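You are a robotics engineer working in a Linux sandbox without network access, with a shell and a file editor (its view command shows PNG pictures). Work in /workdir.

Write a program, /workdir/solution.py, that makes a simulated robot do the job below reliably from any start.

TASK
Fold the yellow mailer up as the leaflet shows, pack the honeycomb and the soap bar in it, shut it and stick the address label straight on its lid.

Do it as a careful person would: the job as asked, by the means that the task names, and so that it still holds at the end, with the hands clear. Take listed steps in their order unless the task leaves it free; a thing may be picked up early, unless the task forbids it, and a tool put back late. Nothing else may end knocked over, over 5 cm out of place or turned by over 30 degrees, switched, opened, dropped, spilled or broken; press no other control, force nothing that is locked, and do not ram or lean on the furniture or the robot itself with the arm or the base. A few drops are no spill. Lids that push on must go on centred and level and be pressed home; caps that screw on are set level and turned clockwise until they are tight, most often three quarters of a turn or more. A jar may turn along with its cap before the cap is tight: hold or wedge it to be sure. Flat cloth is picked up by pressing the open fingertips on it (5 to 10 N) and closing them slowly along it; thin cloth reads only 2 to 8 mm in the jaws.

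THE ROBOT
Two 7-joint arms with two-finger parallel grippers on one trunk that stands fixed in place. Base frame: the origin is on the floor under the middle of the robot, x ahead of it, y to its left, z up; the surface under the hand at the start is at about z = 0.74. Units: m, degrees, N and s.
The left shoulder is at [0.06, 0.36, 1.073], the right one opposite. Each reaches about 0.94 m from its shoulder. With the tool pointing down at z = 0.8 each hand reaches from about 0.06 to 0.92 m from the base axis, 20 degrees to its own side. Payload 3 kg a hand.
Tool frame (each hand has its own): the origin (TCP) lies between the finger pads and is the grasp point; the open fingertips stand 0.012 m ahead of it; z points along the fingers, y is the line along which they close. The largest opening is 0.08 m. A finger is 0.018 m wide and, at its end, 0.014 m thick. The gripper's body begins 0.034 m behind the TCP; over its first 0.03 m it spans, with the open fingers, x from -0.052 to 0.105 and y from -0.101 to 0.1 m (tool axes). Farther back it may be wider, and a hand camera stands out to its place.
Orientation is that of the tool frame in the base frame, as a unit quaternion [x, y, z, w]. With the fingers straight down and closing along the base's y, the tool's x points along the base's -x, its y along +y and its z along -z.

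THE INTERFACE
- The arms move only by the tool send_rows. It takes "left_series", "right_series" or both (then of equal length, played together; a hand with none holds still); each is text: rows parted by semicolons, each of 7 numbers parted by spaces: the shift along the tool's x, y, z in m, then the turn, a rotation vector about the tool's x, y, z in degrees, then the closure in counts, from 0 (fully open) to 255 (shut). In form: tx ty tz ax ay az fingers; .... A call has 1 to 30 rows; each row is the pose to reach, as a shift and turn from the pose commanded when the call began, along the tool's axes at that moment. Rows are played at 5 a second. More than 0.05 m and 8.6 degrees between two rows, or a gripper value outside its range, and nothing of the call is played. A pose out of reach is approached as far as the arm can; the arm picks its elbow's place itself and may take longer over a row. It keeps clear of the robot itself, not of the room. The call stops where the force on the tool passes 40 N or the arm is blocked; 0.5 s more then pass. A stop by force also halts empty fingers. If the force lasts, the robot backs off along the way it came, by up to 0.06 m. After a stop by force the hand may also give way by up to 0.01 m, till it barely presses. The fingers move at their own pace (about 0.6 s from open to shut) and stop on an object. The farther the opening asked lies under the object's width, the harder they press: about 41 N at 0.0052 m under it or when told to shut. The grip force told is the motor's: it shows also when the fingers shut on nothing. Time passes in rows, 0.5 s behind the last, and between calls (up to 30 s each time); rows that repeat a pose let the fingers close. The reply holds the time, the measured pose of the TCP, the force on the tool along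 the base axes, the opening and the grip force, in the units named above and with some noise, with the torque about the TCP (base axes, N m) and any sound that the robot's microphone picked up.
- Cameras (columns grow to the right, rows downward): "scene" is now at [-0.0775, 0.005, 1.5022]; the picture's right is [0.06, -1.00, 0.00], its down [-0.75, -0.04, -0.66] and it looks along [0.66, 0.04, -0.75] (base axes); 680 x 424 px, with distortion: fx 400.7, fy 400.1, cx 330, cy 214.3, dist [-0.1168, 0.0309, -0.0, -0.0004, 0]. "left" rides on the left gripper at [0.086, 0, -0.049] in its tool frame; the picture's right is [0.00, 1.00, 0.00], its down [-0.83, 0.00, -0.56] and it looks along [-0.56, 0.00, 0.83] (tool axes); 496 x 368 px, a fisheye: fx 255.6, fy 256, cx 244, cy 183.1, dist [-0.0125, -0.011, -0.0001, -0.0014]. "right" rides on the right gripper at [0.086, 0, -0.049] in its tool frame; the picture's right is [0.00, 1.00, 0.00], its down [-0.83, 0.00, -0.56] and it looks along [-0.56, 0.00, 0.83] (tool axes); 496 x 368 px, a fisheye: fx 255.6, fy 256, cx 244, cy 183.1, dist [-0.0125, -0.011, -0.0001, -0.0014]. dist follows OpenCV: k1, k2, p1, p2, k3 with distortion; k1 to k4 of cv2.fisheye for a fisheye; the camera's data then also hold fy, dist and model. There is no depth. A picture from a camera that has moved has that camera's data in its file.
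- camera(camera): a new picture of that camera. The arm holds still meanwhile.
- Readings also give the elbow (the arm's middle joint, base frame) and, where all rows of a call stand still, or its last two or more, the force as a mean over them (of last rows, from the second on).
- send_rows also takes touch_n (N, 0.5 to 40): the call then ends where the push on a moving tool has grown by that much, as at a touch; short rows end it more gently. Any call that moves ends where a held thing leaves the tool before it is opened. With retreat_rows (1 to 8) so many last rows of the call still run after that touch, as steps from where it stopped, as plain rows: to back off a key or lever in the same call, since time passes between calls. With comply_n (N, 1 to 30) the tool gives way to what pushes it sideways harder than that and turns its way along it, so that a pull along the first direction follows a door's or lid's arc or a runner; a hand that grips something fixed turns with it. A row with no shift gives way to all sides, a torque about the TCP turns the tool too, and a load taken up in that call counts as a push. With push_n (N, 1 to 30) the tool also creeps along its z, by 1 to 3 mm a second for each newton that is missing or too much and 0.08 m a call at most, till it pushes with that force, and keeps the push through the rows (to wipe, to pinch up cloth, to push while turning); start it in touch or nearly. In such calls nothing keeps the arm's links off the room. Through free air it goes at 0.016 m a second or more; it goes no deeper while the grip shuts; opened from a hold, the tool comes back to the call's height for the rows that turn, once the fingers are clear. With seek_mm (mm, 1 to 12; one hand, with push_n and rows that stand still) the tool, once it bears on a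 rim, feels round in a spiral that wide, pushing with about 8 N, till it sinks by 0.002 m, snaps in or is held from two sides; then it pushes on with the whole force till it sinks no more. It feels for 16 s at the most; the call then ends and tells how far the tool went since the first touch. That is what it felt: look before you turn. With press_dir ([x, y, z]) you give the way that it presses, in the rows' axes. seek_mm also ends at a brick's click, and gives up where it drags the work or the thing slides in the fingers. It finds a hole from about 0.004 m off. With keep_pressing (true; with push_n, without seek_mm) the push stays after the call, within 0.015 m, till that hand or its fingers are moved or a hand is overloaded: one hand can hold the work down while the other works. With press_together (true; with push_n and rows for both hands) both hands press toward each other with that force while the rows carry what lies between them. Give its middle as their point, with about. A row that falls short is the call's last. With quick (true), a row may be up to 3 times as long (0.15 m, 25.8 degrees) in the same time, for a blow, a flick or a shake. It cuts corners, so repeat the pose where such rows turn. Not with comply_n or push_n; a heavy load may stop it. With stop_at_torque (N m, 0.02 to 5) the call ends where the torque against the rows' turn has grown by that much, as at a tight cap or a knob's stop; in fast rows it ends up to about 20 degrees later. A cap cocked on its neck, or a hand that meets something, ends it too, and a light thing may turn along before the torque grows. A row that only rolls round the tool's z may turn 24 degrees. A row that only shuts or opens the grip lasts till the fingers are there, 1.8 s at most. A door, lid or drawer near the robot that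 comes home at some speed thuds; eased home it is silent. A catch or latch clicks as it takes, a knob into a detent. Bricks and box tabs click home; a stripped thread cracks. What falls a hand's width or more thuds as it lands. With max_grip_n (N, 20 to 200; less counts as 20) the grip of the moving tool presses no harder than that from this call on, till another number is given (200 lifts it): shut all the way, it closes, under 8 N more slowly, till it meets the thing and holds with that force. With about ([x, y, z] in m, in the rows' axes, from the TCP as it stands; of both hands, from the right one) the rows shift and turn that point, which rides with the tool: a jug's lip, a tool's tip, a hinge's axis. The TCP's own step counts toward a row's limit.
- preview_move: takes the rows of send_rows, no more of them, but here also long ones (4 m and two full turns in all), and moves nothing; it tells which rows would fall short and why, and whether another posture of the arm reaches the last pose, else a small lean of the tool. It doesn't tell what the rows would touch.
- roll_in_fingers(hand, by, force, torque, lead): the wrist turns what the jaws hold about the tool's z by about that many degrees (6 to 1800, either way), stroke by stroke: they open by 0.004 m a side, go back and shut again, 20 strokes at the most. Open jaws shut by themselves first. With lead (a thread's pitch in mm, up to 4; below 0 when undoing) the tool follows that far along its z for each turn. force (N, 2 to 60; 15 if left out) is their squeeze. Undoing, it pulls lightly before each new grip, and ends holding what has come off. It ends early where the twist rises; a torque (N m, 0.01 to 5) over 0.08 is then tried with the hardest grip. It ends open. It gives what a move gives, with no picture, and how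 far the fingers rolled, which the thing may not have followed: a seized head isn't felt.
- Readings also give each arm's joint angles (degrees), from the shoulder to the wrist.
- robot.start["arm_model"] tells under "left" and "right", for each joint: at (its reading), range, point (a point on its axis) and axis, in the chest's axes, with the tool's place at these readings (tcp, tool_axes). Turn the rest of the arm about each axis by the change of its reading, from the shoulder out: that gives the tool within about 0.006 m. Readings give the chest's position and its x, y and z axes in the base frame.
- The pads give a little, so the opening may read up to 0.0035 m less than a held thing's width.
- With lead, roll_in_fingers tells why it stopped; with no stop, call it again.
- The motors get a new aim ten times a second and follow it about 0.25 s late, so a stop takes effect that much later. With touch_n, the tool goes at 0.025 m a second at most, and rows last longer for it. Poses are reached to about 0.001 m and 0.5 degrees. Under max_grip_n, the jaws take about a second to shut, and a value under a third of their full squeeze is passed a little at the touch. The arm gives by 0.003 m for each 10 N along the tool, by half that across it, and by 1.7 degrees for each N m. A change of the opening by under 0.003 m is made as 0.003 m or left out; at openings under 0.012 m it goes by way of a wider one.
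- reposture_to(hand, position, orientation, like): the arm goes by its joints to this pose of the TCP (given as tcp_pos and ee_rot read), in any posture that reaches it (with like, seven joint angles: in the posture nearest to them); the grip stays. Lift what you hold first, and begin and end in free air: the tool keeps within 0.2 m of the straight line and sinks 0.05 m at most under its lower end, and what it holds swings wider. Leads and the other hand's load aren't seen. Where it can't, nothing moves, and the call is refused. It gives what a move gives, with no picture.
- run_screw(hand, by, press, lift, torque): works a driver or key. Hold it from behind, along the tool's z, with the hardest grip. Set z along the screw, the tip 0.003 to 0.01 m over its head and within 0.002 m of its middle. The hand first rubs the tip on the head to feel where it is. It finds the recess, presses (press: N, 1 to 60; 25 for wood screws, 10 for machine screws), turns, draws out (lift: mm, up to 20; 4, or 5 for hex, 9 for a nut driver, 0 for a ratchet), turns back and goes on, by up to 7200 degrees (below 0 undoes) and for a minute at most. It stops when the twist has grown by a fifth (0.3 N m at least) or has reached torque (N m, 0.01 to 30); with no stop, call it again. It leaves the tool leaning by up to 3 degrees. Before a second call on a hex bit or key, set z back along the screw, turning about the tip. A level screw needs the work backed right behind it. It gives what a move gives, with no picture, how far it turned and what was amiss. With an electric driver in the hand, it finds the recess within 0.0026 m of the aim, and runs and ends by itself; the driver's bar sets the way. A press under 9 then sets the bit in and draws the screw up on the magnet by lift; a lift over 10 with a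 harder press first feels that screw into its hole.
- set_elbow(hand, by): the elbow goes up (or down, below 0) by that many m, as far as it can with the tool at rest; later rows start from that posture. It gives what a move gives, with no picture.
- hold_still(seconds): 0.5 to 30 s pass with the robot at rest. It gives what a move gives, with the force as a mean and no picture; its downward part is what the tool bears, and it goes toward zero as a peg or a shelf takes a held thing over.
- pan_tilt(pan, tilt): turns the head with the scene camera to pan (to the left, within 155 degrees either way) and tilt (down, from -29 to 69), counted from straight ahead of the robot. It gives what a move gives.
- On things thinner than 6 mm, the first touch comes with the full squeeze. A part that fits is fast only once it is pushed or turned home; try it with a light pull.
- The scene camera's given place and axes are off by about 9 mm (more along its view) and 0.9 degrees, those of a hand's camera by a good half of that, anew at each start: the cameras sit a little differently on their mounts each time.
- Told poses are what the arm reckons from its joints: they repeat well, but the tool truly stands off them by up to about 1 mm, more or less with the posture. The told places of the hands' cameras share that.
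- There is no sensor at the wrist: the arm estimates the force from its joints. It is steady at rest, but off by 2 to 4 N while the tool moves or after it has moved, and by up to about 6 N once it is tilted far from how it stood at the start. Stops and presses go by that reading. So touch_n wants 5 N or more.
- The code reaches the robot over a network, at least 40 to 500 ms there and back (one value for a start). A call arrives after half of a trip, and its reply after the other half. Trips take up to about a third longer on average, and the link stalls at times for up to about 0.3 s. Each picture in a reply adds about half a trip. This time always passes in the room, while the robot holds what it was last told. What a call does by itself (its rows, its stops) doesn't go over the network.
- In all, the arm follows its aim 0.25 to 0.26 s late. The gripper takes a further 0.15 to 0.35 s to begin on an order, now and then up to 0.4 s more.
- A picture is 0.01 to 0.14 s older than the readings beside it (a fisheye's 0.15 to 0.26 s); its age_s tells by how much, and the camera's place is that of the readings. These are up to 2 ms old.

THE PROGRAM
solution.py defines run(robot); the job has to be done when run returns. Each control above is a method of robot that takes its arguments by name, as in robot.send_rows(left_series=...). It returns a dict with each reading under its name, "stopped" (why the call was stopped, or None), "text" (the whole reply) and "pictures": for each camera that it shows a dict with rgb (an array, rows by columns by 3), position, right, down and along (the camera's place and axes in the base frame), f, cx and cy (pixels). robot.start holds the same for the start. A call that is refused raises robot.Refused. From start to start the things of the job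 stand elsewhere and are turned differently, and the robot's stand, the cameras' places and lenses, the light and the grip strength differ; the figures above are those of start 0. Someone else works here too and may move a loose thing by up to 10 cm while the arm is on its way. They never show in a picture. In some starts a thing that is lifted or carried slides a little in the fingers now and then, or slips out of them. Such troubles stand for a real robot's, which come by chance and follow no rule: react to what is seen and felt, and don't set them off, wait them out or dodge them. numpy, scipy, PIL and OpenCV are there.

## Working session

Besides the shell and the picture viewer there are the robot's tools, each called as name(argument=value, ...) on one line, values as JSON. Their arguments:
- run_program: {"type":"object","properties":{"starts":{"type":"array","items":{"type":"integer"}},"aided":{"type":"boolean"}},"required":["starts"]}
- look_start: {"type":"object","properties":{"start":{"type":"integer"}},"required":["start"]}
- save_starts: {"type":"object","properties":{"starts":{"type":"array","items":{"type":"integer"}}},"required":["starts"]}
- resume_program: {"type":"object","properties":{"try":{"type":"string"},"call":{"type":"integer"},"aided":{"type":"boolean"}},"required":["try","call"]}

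Start 0 reads:
t: 0.0
left_tcp_pos: [0.5257, 0.3438, 0.9887]
left_ee_rot: [0.002, 1.0, 0.0, 0.0]
left_contact_force: [0.0, 0.0, 0.0]
left_moment: [0.0, 0.0, 0.0]
left_opening: 0.08
left_finger_force: 0.0
left_joint angles: [1.2, -7.5, 0.8, 140.4, 0.1, 47.0, 1.8]
left_elbow: [0.101, 0.358, 1.397]
right_tcp_pos: [0.4067, -0.0559, 1.0642]
right_ee_rot: [0.0, 1.0, 0.0, 0.0]
right_contact_force: [0.0, 0.0, 0.0]
right_moment: [0.0, 0.0, 0.0]
right_opening: 0.08
right_finger_force: 0.2
right_joint angles: [31.2, -14.5, 9.6, 135.5, 2.9, 58.9, 39.1]
right_elbow: [0.0531, -0.348, 1.3988]
chest position: [-0.0002, 0.0001, 1.073]
chest axes: [[1.0, 0.0, 0.0], [0.0, 1.0, 0.0], [0.0, 0.0, 1.0]]
head pan, tilt: [3.3, 48.7]
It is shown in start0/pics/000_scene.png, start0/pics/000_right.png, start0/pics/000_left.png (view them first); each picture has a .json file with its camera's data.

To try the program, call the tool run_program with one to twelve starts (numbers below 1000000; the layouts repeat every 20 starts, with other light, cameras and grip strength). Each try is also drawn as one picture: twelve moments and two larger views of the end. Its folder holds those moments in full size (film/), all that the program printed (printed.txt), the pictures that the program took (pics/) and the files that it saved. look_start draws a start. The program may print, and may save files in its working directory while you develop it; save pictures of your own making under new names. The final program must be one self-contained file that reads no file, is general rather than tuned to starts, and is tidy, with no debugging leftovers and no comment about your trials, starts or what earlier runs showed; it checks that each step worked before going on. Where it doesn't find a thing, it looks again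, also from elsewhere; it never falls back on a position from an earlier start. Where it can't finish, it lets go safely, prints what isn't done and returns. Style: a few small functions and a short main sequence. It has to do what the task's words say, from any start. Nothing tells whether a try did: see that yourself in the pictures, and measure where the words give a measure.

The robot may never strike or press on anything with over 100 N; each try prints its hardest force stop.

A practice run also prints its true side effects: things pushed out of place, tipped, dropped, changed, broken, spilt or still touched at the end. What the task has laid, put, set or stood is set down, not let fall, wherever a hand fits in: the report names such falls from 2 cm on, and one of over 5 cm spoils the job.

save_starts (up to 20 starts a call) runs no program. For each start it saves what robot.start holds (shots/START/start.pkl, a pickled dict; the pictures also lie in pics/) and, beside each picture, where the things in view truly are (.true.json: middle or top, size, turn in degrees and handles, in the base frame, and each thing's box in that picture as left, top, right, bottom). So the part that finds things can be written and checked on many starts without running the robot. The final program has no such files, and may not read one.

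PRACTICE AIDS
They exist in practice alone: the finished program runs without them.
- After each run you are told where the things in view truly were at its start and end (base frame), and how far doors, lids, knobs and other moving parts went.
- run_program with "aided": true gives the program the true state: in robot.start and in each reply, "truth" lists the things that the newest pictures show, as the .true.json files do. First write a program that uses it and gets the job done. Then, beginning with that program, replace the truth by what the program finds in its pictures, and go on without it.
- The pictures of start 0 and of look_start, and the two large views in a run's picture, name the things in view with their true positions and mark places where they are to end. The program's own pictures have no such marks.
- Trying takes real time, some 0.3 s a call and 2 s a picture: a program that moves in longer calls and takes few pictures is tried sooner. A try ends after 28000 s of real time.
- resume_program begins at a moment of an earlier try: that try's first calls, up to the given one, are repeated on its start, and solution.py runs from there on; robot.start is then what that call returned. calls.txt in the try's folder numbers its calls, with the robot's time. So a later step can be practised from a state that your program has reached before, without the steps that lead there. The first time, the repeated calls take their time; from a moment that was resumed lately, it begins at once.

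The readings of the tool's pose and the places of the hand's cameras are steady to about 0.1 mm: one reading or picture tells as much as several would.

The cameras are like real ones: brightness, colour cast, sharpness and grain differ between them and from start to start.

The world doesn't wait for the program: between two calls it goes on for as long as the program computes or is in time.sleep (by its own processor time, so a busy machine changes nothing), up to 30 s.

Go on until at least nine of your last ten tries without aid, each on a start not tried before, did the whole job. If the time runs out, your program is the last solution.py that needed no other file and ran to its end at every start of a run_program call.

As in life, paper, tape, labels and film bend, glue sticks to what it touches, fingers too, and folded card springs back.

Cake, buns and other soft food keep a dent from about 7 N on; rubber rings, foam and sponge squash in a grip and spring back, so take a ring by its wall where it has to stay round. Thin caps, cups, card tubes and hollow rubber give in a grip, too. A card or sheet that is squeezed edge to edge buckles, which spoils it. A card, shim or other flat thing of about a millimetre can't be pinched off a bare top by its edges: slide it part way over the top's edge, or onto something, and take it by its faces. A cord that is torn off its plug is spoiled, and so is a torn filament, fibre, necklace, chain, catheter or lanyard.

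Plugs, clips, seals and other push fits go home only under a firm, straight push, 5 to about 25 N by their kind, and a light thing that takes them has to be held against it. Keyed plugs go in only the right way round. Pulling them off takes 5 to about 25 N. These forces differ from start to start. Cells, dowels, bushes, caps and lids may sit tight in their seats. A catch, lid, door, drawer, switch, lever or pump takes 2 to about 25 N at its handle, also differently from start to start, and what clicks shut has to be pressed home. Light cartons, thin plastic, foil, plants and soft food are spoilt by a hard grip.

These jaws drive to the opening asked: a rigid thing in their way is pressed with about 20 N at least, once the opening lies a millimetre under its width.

```bash
cd /workdir; ls -laR . | head -50; cat start0/pics/*.json; nproc; free -g; python3 -V
```

```text
.:
total 16
drwxr-xr-x  4 agent agent 4096 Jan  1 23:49 .
drwxr-xr-x 22 root  root  4096 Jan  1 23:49 ..
drwxr-xr-x  2 agent agent 4096 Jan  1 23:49 pics
drwxr-xr-x  3 agent agent 4096 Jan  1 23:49 start0

./pics:
total 8
drwxr-xr-x 2 agent agent 4096 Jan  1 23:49 .
drwxr-xr-x 4 agent agent 4096 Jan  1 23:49 ..

./start0:
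total 12
drwxr-xr-x 3 agent agent 4096 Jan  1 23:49 .
drwxr-xr-x 4 agent agent 4096 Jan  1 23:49 ..
drwxr-xr-x 2 agent agent 4096 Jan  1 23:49 pics

./start0/pics:
total 912
drwxr-xr-x 2 agent agent   4096 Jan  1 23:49 .
drwxr-xr-x 3 agent agent   4096 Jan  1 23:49 ..
-rw-r--r-- 1 agent agent    275 Jan  1  1970 000_left.json
-rw-r--r-- 1 agent agent 277416 Jan  1  1970 000_left.png
-rw-r--r-- 1 agent agent    274 Jan  1  1970 000_right.json
-rw-r--r-- 1 agent agent 271428 Jan  1  1970 000_right.png
-rw-r--r-- 1 agent agent    271 Jan  1  1970 000_scene.json
-rw-r--r-- 1 agent agent 359055 Jan  1  1970 000_scene.png
{"position": [0.4399, 0.3435, 1.0386], "right": [0.0034, 1.0, -0.0003], "down": [0.8269, -0.0027, 0.5623], "along": [0.5623, -0.0022, -0.8269], "f": 255.6, "cx": 244.0, "cy": 183.1, "fy": 256.0, "dist": [-0.0125, -0.011, -0.0001, -0.0014], "model": "fisheye", "age_s": 0.243}{"position": [0.321, -0.0545, 1.1122], "right": [0.0014, 1.0, 0.0003], "down": [0.8272, -0.0013, 0.5617], "along": [0.5617, -0.0005, -0.8272], "f": 255.6, "cx": 244.0, "cy": 183.1, "fy": 256.0, "dist": [-0.0125, -0.011, -0.0001, -0.0014], "model": "fisheye", "age_s": 0.207}{"position": [-0.0775, 0.005, 1.5022], "right": [0.0583, -0.9983, 0.0], "down": [-0.75, -0.0438, -0.66], "along": [0.6589, 0.0385, -0.7512], "f": 400.7, "cx": 330.0, "cy": 214.3, "fy": 400.1, "dist": [-0.1168, 0.0309, -0.0, -0.0004, 0], "model": "radial", "age_s": 0.117}2
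               total        used        free      shared  buff/cache   available
Mem:               3           0           3           0           0           3
Swap:              0           0           0
Python 3.13.15
```

View /workdir/start0/pics/000_scene.png

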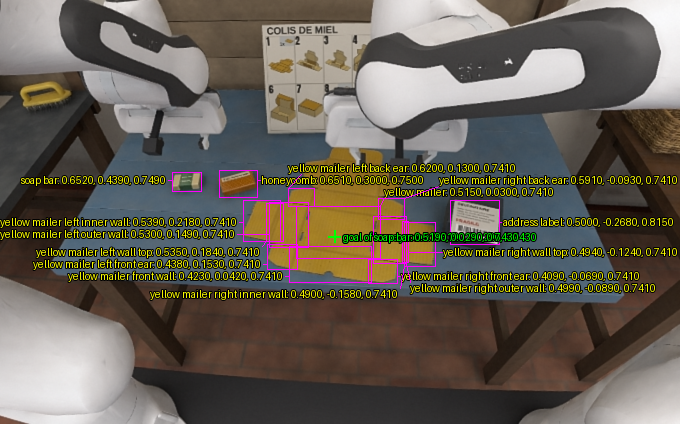

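View /workdir/start0/pics/000_right.png

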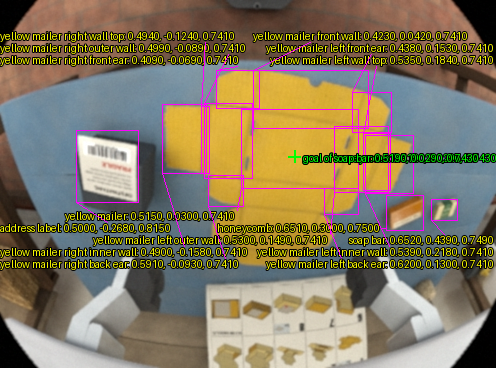

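View /workdir/start0/pics/000_left.png

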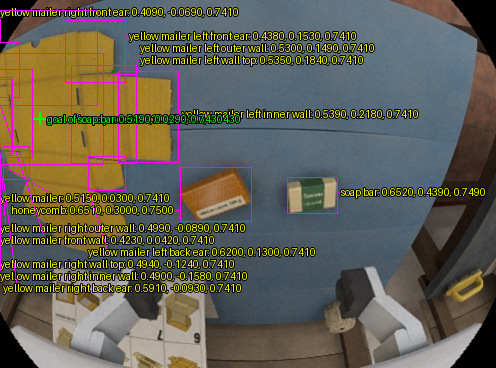

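save_starts(starts=[0,1,2,3,4,5,6,7,8,9,10,11,12,13,14,15,16,17,18,19])

```text
shots/0: start.pkl, pics/000_scene.true.json, pics/000_right.true.json, pics/000_left.true.json
shots/1: start.pkl, pics/000_scene.true.json, pics/000_right.true.json, pics/000_left.true.json
shots/2: start.pkl, pics/000_scene.true.json, pics/000_right.true.json, pics/000_left.true.json
shots/3: start.pkl, pics/000_scene.true.json, pics/000_right.true.json, pics/000_left.true.json
shots/4: start.pkl, pics/000_scene.true.json, pics/000_right.true.json, pics/000_left.true.json
shots/5: start.pkl, pics/000_scene.true.json, pics/000_right.true.json, pics/000_left.true.json
shots/6: start.pkl, pics/000_scene.true.json, pics/000_right.true.json, pics/000_left.true.json
shots/7: start.pkl, pics/000_scene.true.json, pics/000_right.true.json, pics/000_left.true.json
shots/8: start.pkl, pics/000_scene.true.json, pics/000_right.true.json, pics/000_left.true.json
shots/9: start.pkl, pics/000_scene.true.json, pics/000_right.true.json, pics/000_left.true.json
shots/10: start.pkl, pics/000_scene.true.json, pics/000_right.true.json, pics/000_left.true.json
shots/11: start.pkl, pics/000_scene.true.json, pics/000_right.true.json, pics/000_left.true.json
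shots/12: start.pkl, pics/000_scene.true.json, pics/000_right.true.json, pics/000_left.true.json
shots/13: start.pkl, pics/000_scene.true.json, pics/000_right.true.json, pics/000_left.true.json
shots/14: start.pkl, pics/000_scene.true.json, pics/000_right.true.json, pics/000_left.true.json
shots/15: start.pkl, pics/000_scene.true.json, pics/000_right.true.json, pics/000_left.true.json
shots/16: start.pkl, pics/000_scene.true.json, pics/000_right.true.json, pics/000_left.true.json
shots/17: start.pkl, pics/000_scene.true.json, pics/000_right.true.json, pics/000_left.true.json
shots/18: start.pkl, pics/000_scene.true.json, pics/000_right.true.json, pics/000_left.true.json
shots/19: start.pkl, pics/000_scene.true.json, pics/000_right.true.json, pics/000_left.true.json
```

```bash
cd /workdir; ls -R shots/0; cat shots/0/pics/000_scene.true.json; python3 -c "
import pickle
d=pickle.load(open('shots/0/start.pkl','rb'))
for k,v in d.items():
    if k=='pictures':
        for c,p in v.items(): print(c,{a:(b if a!='rgb' else b.shape) for a,b in p.items()})
    else: print(k,v)
"; pip list 2>/dev/null
```

```text
shots/0:
pics
start.pkl

shots/0/pics:
000_left.json
000_left.png
000_left.true.json
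000_right.json
000_right.png
000_right.true.json
000_scene.json
000_scene.png
000_scene.true.json
{"time_s": 0.0, "things": [{"name": "yellow mailer", "centre": [0.515, 0.03, 0.741], "size": [0.176, 0.123, 0.003], "yaw": -97.0, "tilt": 0, "foot_top_z": [0.74, 0.743], "box": [296, 206, 380, 258]}, {"name": "honeycomb", "centre": [0.651, 0.3, 0.75], "size": [0.088, 0.055, 0.021], "yaw": 115.0, "tilt": 0, "foot_top_z": [0.74, 0.761], "box": [219, 170, 257, 197]}, {"name": "yellow mailer inside", "top": [0.519, 0.029, 0.743], "size": [0.132, 0.096], "yaw": -97.0}, {"name": "soap bar", "centre": [0.652, 0.439, 0.749], "size": [0.07, 0.045, 0.018], "yaw": 99.0, "tilt": 0, "foot_top_z": [0.74, 0.758], "box": [172, 172, 201, 191]}, {"name": "address label", "centre": [0.5, -0.268, 0.815], "size": [0.1, 0.1, 0.0], "yaw": -104.0, "tilt": 0, "foot_top_z": [0.814, 0.816], "box": [450, 200, 499, 244]}, {"name": "yellow mailer left inner wall", "centre": [0.539, 0.218, 0.741], "handles": [[0.542, 0.241, 0.741]], "moves": "turns", "axis": [0.99, -0.13, 0.0], "pivot": [0.535, 0.187, 0.741], "now": 0.0, "shut_open": [90.0, 0.0], "box": [243, 200, 280, 241]}, {"name": "yellow mailer left wall top", "centre": [0.535, 0.184, 0.741], "moves": "turns", "axis": [0.99, -0.13, 0.0], "pivot": [0.534, 0.18, 0.741], "now": 0.0, "shut_open": [90.0, 0.0], "box": [266, 203, 283, 241]}, {"name": "yellow mailer left outer wall", "centre": [0.53, 0.149, 0.741], "moves": "turns", "axis": [0.99, -0.13, 0.0], "pivot": [0.526, 0.118, 0.741], "now": 0.0, "shut_open": [90.0, 0.0], "box": [269, 202, 308, 247]}, {"name": "yellow mailer right front ear", "centre": [0.409, -0.069, 0.741], "handles": [[0.41, -0.092, 0.741]], "moves": "turns", "axis": [-0.99, 0.13, 0.0], "pivot": [0.411, -0.042, 0.741], "now": -0.0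, "shut_open": [90.0, 0.0], "box": [368, 259, 397, 283]}, {"name": "yellow mailer left front ear", "centre": [0.438, 0.153, 0.741], "handles": [[0.445, 0.175, 0.741]], "moves": "turns", "axis": [0.99, -0.13, 0.0], "pivot": [0.433, 0.126, 0.741], "now": -0.0, "shut_open": [90.0, 0.0], "box": [267, 244, 297, 269]}, {"name": "yellow mailer right outer wall", "centre": [0.499, -0.089, 0.741], "moves": "turns", "axis": [-0.99, 0.13, 0.0], "pivot": [0.503, -0.058, 0.741], "now": 0.0, "shut_open": [90.0, 0.0], "box": [373, 216, 406, 263]}, {"name": "yellow mailer front wall", "centre": [0.423, 0.042, 0.741], "moves": "turns", "axis": [0.13, 0.99, 0.0], "pivot": [0.454, 0.038, 0.741], "now": 0.0, "shut_open": [90.0, 0.0], "box": [289, 246, 371, 282]}, {"name": "yellow mailer left back ear", "centre": [0.62, 0.13, 0.741], "handles": [[0.619, 0.152, 0.741]], "moves": "turns", "axis": [0.99, -0.13, 0.0], "pivot": [0.619, 0.102, 0.741], "now": 0.0, "shut_open": [90.0, 0.0], "box": [288, 188, 314, 206]}, {"name": "yellow mailer right wall top", "centre": [0.494, -0.124, 0.741], "moves": "turns", "axis": [-0.99, 0.13, 0.0], "pivot": [0.495, -0.12, 0.741], "now": 0.0, "shut_open": [90.0, 0.0], "box": [402, 221, 408, 262]}, {"name": "yellow mailer right inner wall", "centre": [0.49, -0.158, 0.741], "handles": [[0.487, -0.181, 0.741]], "moves": "turns", "axis": [-0.99, 0.13, 0.0], "pivot": [0.494, -0.127, 0.741], "now": 0.0, "shut_open": [90.0, 0.0], "box": [404, 222, 435, 266]}, {"name": "yellow mailer right back ear", "centre": [0.591, -0.093, 0.741], "handles": [[0.584, -0.115, 0.741]], "moves": "turns", "axis": [-0.99, 0.13, 0.0], "pivot": [0.596, -0.066, 0.741], "now": 0.0, "shut_open": [90.0, 0.0], "box": [378, 198, 404, 219]}]}stopped None
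text t: 0.0
left_tcp_pos: [0.5257, 0.3438, 0.9887]
left_ee_rot: [0.002, 1.0, 0.0, 0.0]
left_contact_force: [0.0, 0.0, 0.0]
left_moment: [0.0, 0.0, 0.0]
left_opening: 0.08
left_finger_force: 0.0
left_joint angles: [1.2, -7.5, 0.8, 140.4, 0.1, 47.0, 1.8]
left_elbow: [0.101, 0.358, 1.397]
right_tcp_pos: [0.4067, -0.0559, 1.0642]
right_ee_rot: [0.0, 1.0, 0.0, 0.0]
right_contact_force: [0.0, 0.0, 0.0]
right_moment: [0.0, 0.0, 0.0]
right_opening: 0.08
right_finger_force: 0.2
right_joint angles: [31.2, -14.5, 9.6, 135.5, 2.9, 58.9, 39.1]
right_elbow: [0.0531, -0.348, 1.3988]
chest position: [-0.0002, 0.0001, 1.073]
chest axes: [[1.0, 0.0, 0.0], [0.0, 1.0, 0.0], [0.0, 0.0, 1.0]]
head pan, tilt: [3.3, 48.7]
t 0.0
left_tcp_pos [0.5257, 0.3438, 0.9887]
left_ee_rot [0.002, 1.0, 0.0, 0.0]
left_contact_force [0.0, 0.0, 0.0]
left_moment [0.0, 0.0, 0.0]
left_opening 0.08
left_finger_force 0.0
left_joint angles [1.2, -7.5, 0.8, 140.4, 0.1, 47.0, 1.8]
left_elbow [0.101, 0.358, 1.397]
right_tcp_pos [0.4067, -0.0559, 1.0642]
right_ee_rot [0.0, 1.0, 0.0, 0.0]
right_contact_force [0.0, 0.0, 0.0]
right_moment [0.0, 0.0, 0.0]
right_opening 0.08
right_finger_force 0.2
right_joint angles [31.2, -14.5, 9.6, 135.5, 2.9, 58.9, 39.1]
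right_elbow [0.0531, -0.348, 1.3988]
chest position [-0.0002, 0.0001, 1.073]
chest axes [[1.0, 0.0, 0.0], [0.0, 1.0, 0.0], [0.0, 0.0, 1.0]]
head pan, tilt [3.3, 48.7]
scene {'position': array([-0.0775,  0.005 ,  1.5022]), 'right': array([ 0.0583, -0.9983,  0.    ]), 'down': array([-0.75  , -0.0438, -0.66  ]), 'along': array([ 0.6589,  0.0385, -0.7512]), 'f': 400.7, 'cx': 330.0, 'cy': 214.3, 'fy': 400.1, 'dist': array([-0.1168,  0.0309, -0.    , -0.0004,  0.    ]), 'model': 'radial', 'age_s': 0.117, 'rgb': (424, 680, 3)}
right {'position': array([ 0.321 , -0.0545,  1.1122]), 'right': array([1.4e-03, 1.0e+00, 3.0e-04]), 'down': array([ 0.8272, -0.0013,  0.5617]), 'along': array([ 5.617e-01, -5.000e-04, -8.272e-01]), 'f': 255.6, 'cx': 244.0, 'cy': 183.1, 'fy': 256.0, 'dist': array([-0.0125, -0.011 , -0.0001, -0.0014]), 'model': 'fisheye', 'age_s': 0.207, 'rgb': (368, 496, 3)}
left {'position': array([0.4399, 0.3435, 1.0386]), 'right': array([ 3.4e-03,  1.0e+00, -3.0e-04]), 'down': array([ 0.8269, -0.0027,  0.5623]), 'along': array([ 0.5623, -0.0022, -0.8269]), 'f': 255.6, 'cx': 244.0, 'cy': 183.1, 'fy': 256.0, 'dist': array([-0.0125, -0.011 , -0.0001, -0.0014]), 'model': 'fisheye', 'age_s': 0.243, 'rgb': (368, 496, 3)}
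arm_model {'left': {'at': [1.18, -7.46, 0.82, 140.43, 0.13, 47.04, 1.76], 'range': [[-164.0, 164.0], [-99.0, 99.0], [-164.0, 164.0], [6.0, 174.0], [-164.0, 164.0], [-33.0, 179.0], [-209.0, 119.0]], 'point': [[0.06, 0.36, 0.0], [0.06, 0.36, 0.0], [0.019, 0.3608, 0.3133], [0.1007, 0.358, 0.324], [0.4378, 0.3466, 0.1226], [0.4378, 0.3466, 0.1226], [0.5257, 0.3437, 0.0156]], 'axis': [[0.0, 0.0, -1.0], [0.0206, 0.9998, 0.0], [0.1298, -0.0027, -0.9915], [0.0349, 0.9994, 0.0019], [-0.7313, 0.0242, 0.6816], [0.0334, 0.9994, 0.0003], [0.0001, -0.0003, 1.0]], 'slides': [False, False, False, False, False, False, False], 'tcp': [0.5257, 0.3437, -0.0844], 'tool_axes': [[-1.0, 0.0027, 0.0001], [0.0027, 1.0, 0.0003], [-0.0001, 0.0003, -1.0]]}, 'right': {'at': [31.18, -14.49, 9.63, 135.48, 2.85, 58.85, 39.07], 'range': [[-164.0, 164.0], [-99.0, 99.0], [-164.0, 164.0], [6.0, 174.0], [-164.0, 164.0], [-33.0, 179.0], [-209.0, 119.0]], 'point': [[0.06, -0.36, 0.0], [0.06, -0.36, 0.0], [-0.0076, -0.4009, 0.3059], [0.0526, -0.3484, 0.3263], [0.3383, -0.1113, 0.1981], [0.3383, -0.1113, 0.1981], [0.4066, -0.0558, 0.0911]], 'axis': [[0.0, 0.0, 1.0], [-0.5178, 0.8555, 0.0], [-0.214, -0.1296, 0.9682], [-0.649, 0.7596, -0.0418], [0.6645, 0.5392, -0.5174], [-0.6298, 0.7768, 0.0007], [-0.0006, 0.0005, -1.0]], 'slides': [False, False, False, False, False, False, False], 'tcp': [0.4066, -0.0558, -0.0089], 'tool_axes': [[-1.0, 0.0006, 0.0006], [0.0006, 1.0, 0.0005], [-0.0006, 0.0005, -1.0]]}}
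```

```bash
cd /workdir; python3 -c "
from PIL import Image
import pickle, numpy as np
for pg in range(2):
    W=Image.new('RGB',(680*3,424*4))
    for i in range(10):
        d=pickle.load(open(f'shots/{pg*10+i}/start.pkl','rb'))
        W.paste(Image.fromarray(d['pictures']['scene']['rgb']),((i%3)*680,(i//3)*424))
    W.save(f'/tmp/m{pg}.png')
import json
for s in range(20):
    T={}
    for c in ['scene','left','right']:
        for t in json.load(open(f'shots/{s}/pics/000_{c}.true.json'))['things']: T[t['name']]=t
    d=pickle.load(open(f'shots/{s}/start.pkl','rb'))
    print(s, d['left_tcp_pos'],d['right_tcp_pos'],d['chest position'],d['head pan, tilt'])
    for n,t in T.items():
        if 'size' in t: print('   ',n,t.get('centre',t.get('top')),t['size'],t['yaw'],t.get('foot_top_z'))
    print('   ',[n for n in T if 'size' not in T[n]].__len__())
"
```

```text
0 [0.5257, 0.3438, 0.9887] [0.4067, -0.0559, 1.0642] [-0.0002, 0.0001, 1.073] [3.3, 48.7]
    yellow mailer [0.515, 0.03, 0.741] [0.176, 0.123, 0.003] -97.0 [0.74, 0.743]
    honeycomb [0.651, 0.3, 0.75] [0.088, 0.055, 0.021] 115.0 [0.74, 0.761]
    yellow mailer inside [0.519, 0.029, 0.743] [0.132, 0.096] -97.0 None
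    soap bar [0.652, 0.439, 0.749] [0.07, 0.045, 0.018] 99.0 [0.74, 0.758]
    address label [0.5, -0.268, 0.815] [0.1, 0.1, 0.0] -104.0 [0.814, 0.816]
    11
1 [0.5705, 0.3184, 0.9989] [0.6696, -0.1497, 1.0595] [-0.0001, 0.0, 1.0731] [0.2, 45.0]
    yellow mailer [0.741, 0.043, 0.741] [0.176, 0.123, 0.003] 73.0 [0.74, 0.743]
    honeycomb [0.585, 0.31, 0.75] [0.088, 0.055, 0.021] -69.0 [0.74, 0.761]
    yellow mailer inside [0.737, 0.044, 0.743] [0.132, 0.096] 73.0 None
    soap bar [0.689, 0.407, 0.749] [0.07, 0.045, 0.018] 11.0 [0.74, 0.758]
    address label [0.682, -0.403, 0.815] [0.1, 0.1, 0.0] -54.0 [0.814, 0.816]
    11
2 [0.4801, 0.2793, 1.0393] [0.6615, -0.136, 1.055] [-0.0, -0.0, 1.0731] [1.9, 43.0]
    yellow mailer [0.698, 0.131, 0.741] [0.176, 0.123, 0.003] 135.0 [0.74, 0.743]
    honeycomb [0.689, 0.368, 0.75] [0.088, 0.055, 0.021] 147.0 [0.74, 0.761]
    yellow mailer inside [0.695, 0.128, 0.743] [0.132, 0.096] 135.0 None
    soap bar [0.819, 0.354, 0.749] [0.07, 0.045, 0.018] 134.0 [0.74, 0.758]
    address label [0.599, -0.35, 0.815] [0.1, 0.1, 0.0] -78.0 [0.814, 0.816]
    label feeder [0.631, -0.343, 0.777] [0.12, 0.118, 0.075] -78.0 [0.74, 0.815]
    10
3 [0.553, 0.265, 1.0128] [0.5987, -0.1679, 1.0396] [0.0001, 0.0, 1.0731] [-3.4, 56.8]
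    yellow mailer [0.463, 0.006, 0.741] [0.176, 0.123, 0.003] 155.0 [0.74, 0.743]
    honeycomb [0.333, 0.35, 0.75] [0.088, 0.055, 0.021] -176.0 [0.74, 0.761]
    yellow mailer inside [0.461, 0.002, 0.743] [0.132, 0.096] 155.0 None
    soap bar [0.503, 0.334, 0.749] [0.07, 0.045, 0.018] 92.0 [0.74, 0.758]
    address label [0.457, -0.348, 0.815] [0.1, 0.1, 0.0] -68.0 [0.814, 0.816]
    label feeder [0.488, -0.335, 0.777] [0.12, 0.118, 0.075] -68.0 [0.74, 0.815]
    10
4 [0.4927, 0.3745, 1.0476] [0.4811, -0.0591, 1.0043] [-0.0, 0.0001, 1.0732] [6.8, 53.9]
    yellow mailer [0.387, 0.111, 0.741] [0.176, 0.123, 0.003] -99.0 [0.74, 0.743]
    honeycomb [0.476, 0.368, 0.75] [0.088, 0.055, 0.021] 85.0 [0.74, 0.761]
    yellow mailer inside [0.391, 0.11, 0.743] [0.132, 0.096] -99.0 None
    soap bar [0.551, 0.244, 0.749] [0.07, 0.045, 0.018] -99.0 [0.74, 0.758]
    address label [0.507, -0.296, 0.815] [0.1, 0.1, 0.0] -73.0 [0.814, 0.816]
    label feeder [0.538, -0.286, 0.777] [0.12, 0.118, 0.075] -73.0 [0.74, 0.815]
    10
5 [0.6542, 0.2128, 1.032] [0.5574, -0.2984, 0.9852] [-0.0001, 0.0, 1.0731] [-9.7, 48.8]
    yellow mailer [0.534, -0.058, 0.741] [0.176, 0.123, 0.003] -136.0 [0.74, 0.743]
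    honeycomb [0.755, 0.262, 0.75] [0.088, 0.055, 0.021] -26.0 [0.74, 0.761]
    yellow mailer inside [0.537, -0.061, 0.743] [0.132, 0.096] -136.0 None
    soap bar [0.651, 0.218, 0.749] [0.07, 0.045, 0.018] 66.0 [0.74, 0.758]
    address label [0.639, -0.449, 0.815] [0.1, 0.1, 0.0] -69.0 [0.814, 0.816]
    label feeder [0.67, -0.437, 0.777] [0.12, 0.118, 0.075] -69.0 [0.74, 0.815]
    10
6 [0.3851, 0.4096, 0.9852] [0.557, -0.0345, 1.0093] [0.0001, 0.0, 1.073] [8.3, 53.4]
    yellow mailer [0.392, 0.085, 0.741] [0.176, 0.123, 0.003] -111.0 [0.74, 0.743]
    honeycomb [0.376, 0.402, 0.75] [0.088, 0.055, 0.021] -145.0 [0.74, 0.761]
    yellow mailer inside [0.396, 0.084, 0.743] [0.132, 0.096] -111.0 None
    soap bar [0.63, 0.426, 0.749] [0.07, 0.045, 0.018] -105.0 [0.74, 0.758]
    address label [0.326, -0.258, 0.815] [0.1, 0.1, 0.0] -63.0 [0.814, 0.816]
    11
7 [0.6185, 0.2343, 1.0232] [0.5442, -0.2722, 1.0116] [0.0, -0.0, 1.0731] [-5.1, 51.0]
    yellow mailer [0.574, -0.031, 0.741] [0.176, 0.123, 0.003] -53.0 [0.74, 0.743]
    honeycomb [0.418, 0.189, 0.75] [0.088, 0.055, 0.021] 9.0 [0.74, 0.761]
    yellow mailer inside [0.577, -0.028, 0.743] [0.132, 0.096] -53.0 None
    soap bar [0.43, 0.292, 0.749] [0.07, 0.045, 0.018] 153.0 [0.74, 0.758]
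    address label [0.557, -0.382, 0.815] [0.1, 0.1, 0.0] -109.0 [0.814, 0.816]
    label feeder [0.588, -0.393, 0.777] [0.12, 0.118, 0.075] -109.0 [0.74, 0.815]
    10
8 [0.4875, 0.2907, 1.0647] [0.481, -0.0655, 1.0375] [0.0002, 0.0001, 1.073] [4.8, 54.4]
    yellow mailer [0.436, 0.03, 0.741] [0.176, 0.123, 0.003] 4.0 [0.74, 0.743]
    honeycomb [0.359, 0.374, 0.75] [0.088, 0.055, 0.021] 87.0 [0.74, 0.761]
    yellow mailer inside [0.435, 0.034, 0.743] [0.132, 0.096] 4.0 None
    soap bar [0.613, 0.251, 0.749] [0.07, 0.045, 0.018] -25.0 [0.74, 0.758]
    address label [0.349, -0.254, 0.815] [0.1, 0.1, 0.0] -120.0 [0.814, 0.816]
    label feeder [0.378, -0.271, 0.777] [0.12, 0.118, 0.075] -120.0 [0.74, 0.815]
    10
9 [0.438, 0.3987, 0.9819] [0.4804, -0.0658, 1.0351] [-0.0001, -0.0001, 1.073] [7.1, 50.2]
    yellow mailer [0.506, 0.064, 0.741] [0.176, 0.123, 0.003] -55.0 [0.74, 0.743]
    honeycomb [0.423, 0.467, 0.75] [0.088, 0.055, 0.021] 50.0 [0.74, 0.761]
    yellow mailer inside [0.509, 0.067, 0.743] [0.132, 0.096] -55.0 None
    soap bar [0.63, 0.487, 0.749] [0.07, 0.045, 0.018] 77.0 [0.74, 0.758]
    address label [0.436, -0.268, 0.815] [0.1, 0.1, 0.0] -119.0 [0.814, 0.816]
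    label feeder [0.465, -0.284, 0.777] [0.12, 0.118, 0.075] -119.0 [0.74, 0.815]
    10
10 [0.4136, 0.3159, 0.9798] [0.4885, -0.1594, 1.0071] [-0.0, 0.0, 1.0729] [2.2, 51.3]
    yellow mailer [0.437, 0.051, 0.741] [0.176, 0.123, 0.003] -116.0 [0.74, 0.743]
    honeycomb [0.453, 0.411, 0.75] [0.088, 0.055, 0.021] 119.0 [0.74, 0.761]
    yellow mailer inside [0.441, 0.049, 0.743] [0.132, 0.096] -116.0 None
    soap bar [0.674, 0.251, 0.749] [0.07, 0.045, 0.018] -31.0 [0.74, 0.758]
    address label [0.512, -0.283, 0.815] [0.1, 0.1, 0.0] -69.0 [0.814, 0.816]
    label feeder [0.543, -0.271, 0.777] [0.12, 0.118, 0.075] -69.0 [0.74, 0.815]
    10
11 [0.4181, 0.2991, 0.9959] [0.5435, -0.1366, 1.0661] [-0.0001, 0.0, 1.0728] [1.8, 55.0]
    yellow mailer [0.507, 0.092, 0.741] [0.176, 0.123, 0.003] -42.0 [0.74, 0.743]
    honeycomb [0.316, 0.401, 0.75] [0.088, 0.055, 0.021] 178.0 [0.74, 0.761]
    yellow mailer inside [0.51, 0.095, 0.743] [0.132, 0.096] -42.0 None
    soap bar [0.449, 0.346, 0.749] [0.07, 0.045, 0.018] -120.0 [0.74, 0.758]
    address label [0.332, -0.375, 0.815] [0.1, 0.1, 0.0] -108.0 [0.814, 0.816]
    11
12 [0.4576, 0.2458, 1.0287] [0.6241, -0.1209, 1.0501] [-0.0001, -0.0001, 1.0731] [-0.4, 51.0]
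    yellow mailer [0.579, 0.099, 0.741] [0.176, 0.123, 0.003] -150.0 [0.74, 0.743]
    honeycomb [0.41, 0.276, 0.75] [0.088, 0.055, 0.021] -122.0 [0.74, 0.761]
    yellow mailer inside [0.581, 0.096, 0.743] [0.132, 0.096] -150.0 None
    soap bar [0.628, 0.353, 0.749] [0.07, 0.045, 0.018] 44.0 [0.74, 0.758]
    address label [0.474, -0.296, 0.815] [0.1, 0.1, 0.0] -65.0 [0.814, 0.816]
    label feeder [0.504, -0.282, 0.777] [0.12, 0.118, 0.075] -65.0 [0.74, 0.815]
    10
13 [0.4934, 0.216, 0.9986] [0.5678, -0.2048, 1.0578] [-0.0, 0.0002, 1.0729] [-8.6, 46.5]
    yellow mailer [0.736, -0.034, 0.741] [0.176, 0.123, 0.003] 78.0 [0.74, 0.743]
    honeycomb [0.812, 0.34, 0.75] [0.088, 0.055, 0.021] -55.0 [0.74, 0.761]
    yellow mailer inside [0.732, -0.033, 0.743] [0.132, 0.096] 78.0 None
    soap bar [0.553, 0.22, 0.749] [0.07, 0.045, 0.018] -135.0 [0.74, 0.758]
    address label [0.493, -0.393, 0.815] [0.1, 0.1, 0.0] -73.0 [0.814, 0.816]
    label feeder [0.524, -0.383, 0.777] [0.12, 0.118, 0.075] -73.0 [0.74, 0.815]
    10
14 [0.5557, 0.2243, 1.0123] [0.6012, -0.1694, 1.0439] [-0.0001, 0.0, 1.0731] [-2.0, 46.3]
    yellow mailer [0.63, 0.047, 0.741] [0.176, 0.123, 0.003] 92.0 [0.74, 0.743]
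    honeycomb [0.51, 0.216, 0.75] [0.088, 0.055, 0.021] -154.0 [0.74, 0.761]
    yellow mailer inside [0.626, 0.047, 0.743] [0.132, 0.096] 92.0 None
    soap bar [0.847, 0.173, 0.749] [0.07, 0.045, 0.018] -131.0 [0.74, 0.758]
    address label [0.473, -0.295, 0.815] [0.1, 0.1, 0.0] -98.0 [0.814, 0.816]
    label feeder [0.506, -0.299, 0.777] [0.12, 0.118, 0.075] -98.0 [0.74, 0.815]
    10
15 [0.5761, 0.2843, 1.0381] [0.5325, -0.1284, 0.9761] [-0.0002, -0.0001, 1.073] [3.4, 50.9]
    yellow mailer [0.547, 0.021, 0.741] [0.176, 0.123, 0.003] 46.0 [0.74, 0.743]
    honeycomb [0.574, 0.313, 0.75] [0.088, 0.055, 0.021] 70.0 [0.74, 0.761]
    yellow mailer inside [0.544, 0.024, 0.743] [0.132, 0.096] 46.0 None
    soap bar [0.447, 0.342, 0.749] [0.07, 0.045, 0.018] 77.0 [0.74, 0.758]
    address label [0.531, -0.333, 0.815] [0.1, 0.1, 0.0] -59.0 [0.814, 0.816]
    label feeder [0.56, -0.316, 0.777] [0.12, 0.118, 0.075] -59.0 [0.74, 0.815]
    10
16 [0.5732, 0.2144, 1.0485] [0.542, -0.2784, 1.0162] [0.0, 0.0001, 1.073] [-2.8, 55.4]
    yellow mailer [0.399, -0.082, 0.741] [0.176, 0.123, 0.003] -111.0 [0.74, 0.743]
    honeycomb [0.327, 0.207, 0.75] [0.088, 0.055, 0.021] -165.0 [0.74, 0.761]
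    yellow mailer inside [0.403, -0.083, 0.743] [0.132, 0.096] -111.0 None
    soap bar [0.456, 0.338, 0.749] [0.07, 0.045, 0.018] 55.0 [0.74, 0.758]
    address label [0.454, -0.393, 0.815] [0.1, 0.1, 0.0] -84.0 [0.814, 0.816]
    label feeder [0.487, -0.389, 0.777] [0.12, 0.118, 0.075] -84.0 [0.74, 0.815]
    10
17 [0.5392, 0.2042, 1.0407] [0.6559, -0.1823, 1.0809] [-0.0, -0.0001, 1.0729] [1.1, 49.4]
    yellow mailer [0.504, -0.029, 0.741] [0.176, 0.123, 0.003] 38.0 [0.74, 0.743]
    honeycomb [0.569, 0.301, 0.75] [0.088, 0.055, 0.021] -143.0 [0.74, 0.761]
    yellow mailer inside [0.501, -0.026, 0.743] [0.132, 0.096] 38.0 None
    soap bar [0.764, 0.279, 0.749] [0.07, 0.045, 0.018] 89.0 [0.74, 0.758]
    address label [0.499, -0.347, 0.815] [0.1, 0.1, 0.0] -58.0 [0.814, 0.816]
    label feeder [0.527, -0.329, 0.777] [0.12, 0.118, 0.075] -58.0 [0.74, 0.815]
    10
18 [0.4328, 0.2856, 1.0005] [0.5402, -0.1071, 0.9766] [-0.0001, 0.0002, 1.0731] [-5.9, 52.6]
    yellow mailer [0.451, 0.048, 0.741] [0.176, 0.123, 0.003] -178.0 [0.74, 0.743]
    honeycomb [0.433, 0.37, 0.75] [0.088, 0.055, 0.021] -77.0 [0.74, 0.761]
    yellow mailer inside [0.452, 0.044, 0.743] [0.132, 0.096] -178.0 None
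    soap bar [0.575, 0.395, 0.749] [0.07, 0.045, 0.018] -177.0 [0.74, 0.758]
    address label [0.498, -0.377, 0.815] [0.1, 0.1, 0.0] -100.0 [0.814, 0.816]
    11
19 [0.6008, 0.1901, 1.0511] [0.5675, -0.2439, 1.0344] [0.0001, -0.0001, 1.073] [3.9, 53.1]
    yellow mailer [0.478, -0.092, 0.741] [0.176, 0.123, 0.003] 5.0 [0.74, 0.743]
    honeycomb [0.428, 0.278, 0.75] [0.088, 0.055, 0.021] 30.0 [0.74, 0.761]
    yellow mailer inside [0.478, -0.088, 0.743] [0.132, 0.096] 5.0 None
    soap bar [0.546, 0.263, 0.749] [0.07, 0.045, 0.018] -146.0 [0.74, 0.758]
    address label [0.481, -0.283, 0.815] [0.1, 0.1, 0.0] -129.0 [0.814, 0.816]
    label feeder [0.507, -0.304, 0.777] [0.12, 0.118, 0.075] -129.0 [0.74, 0.815]
    10
```

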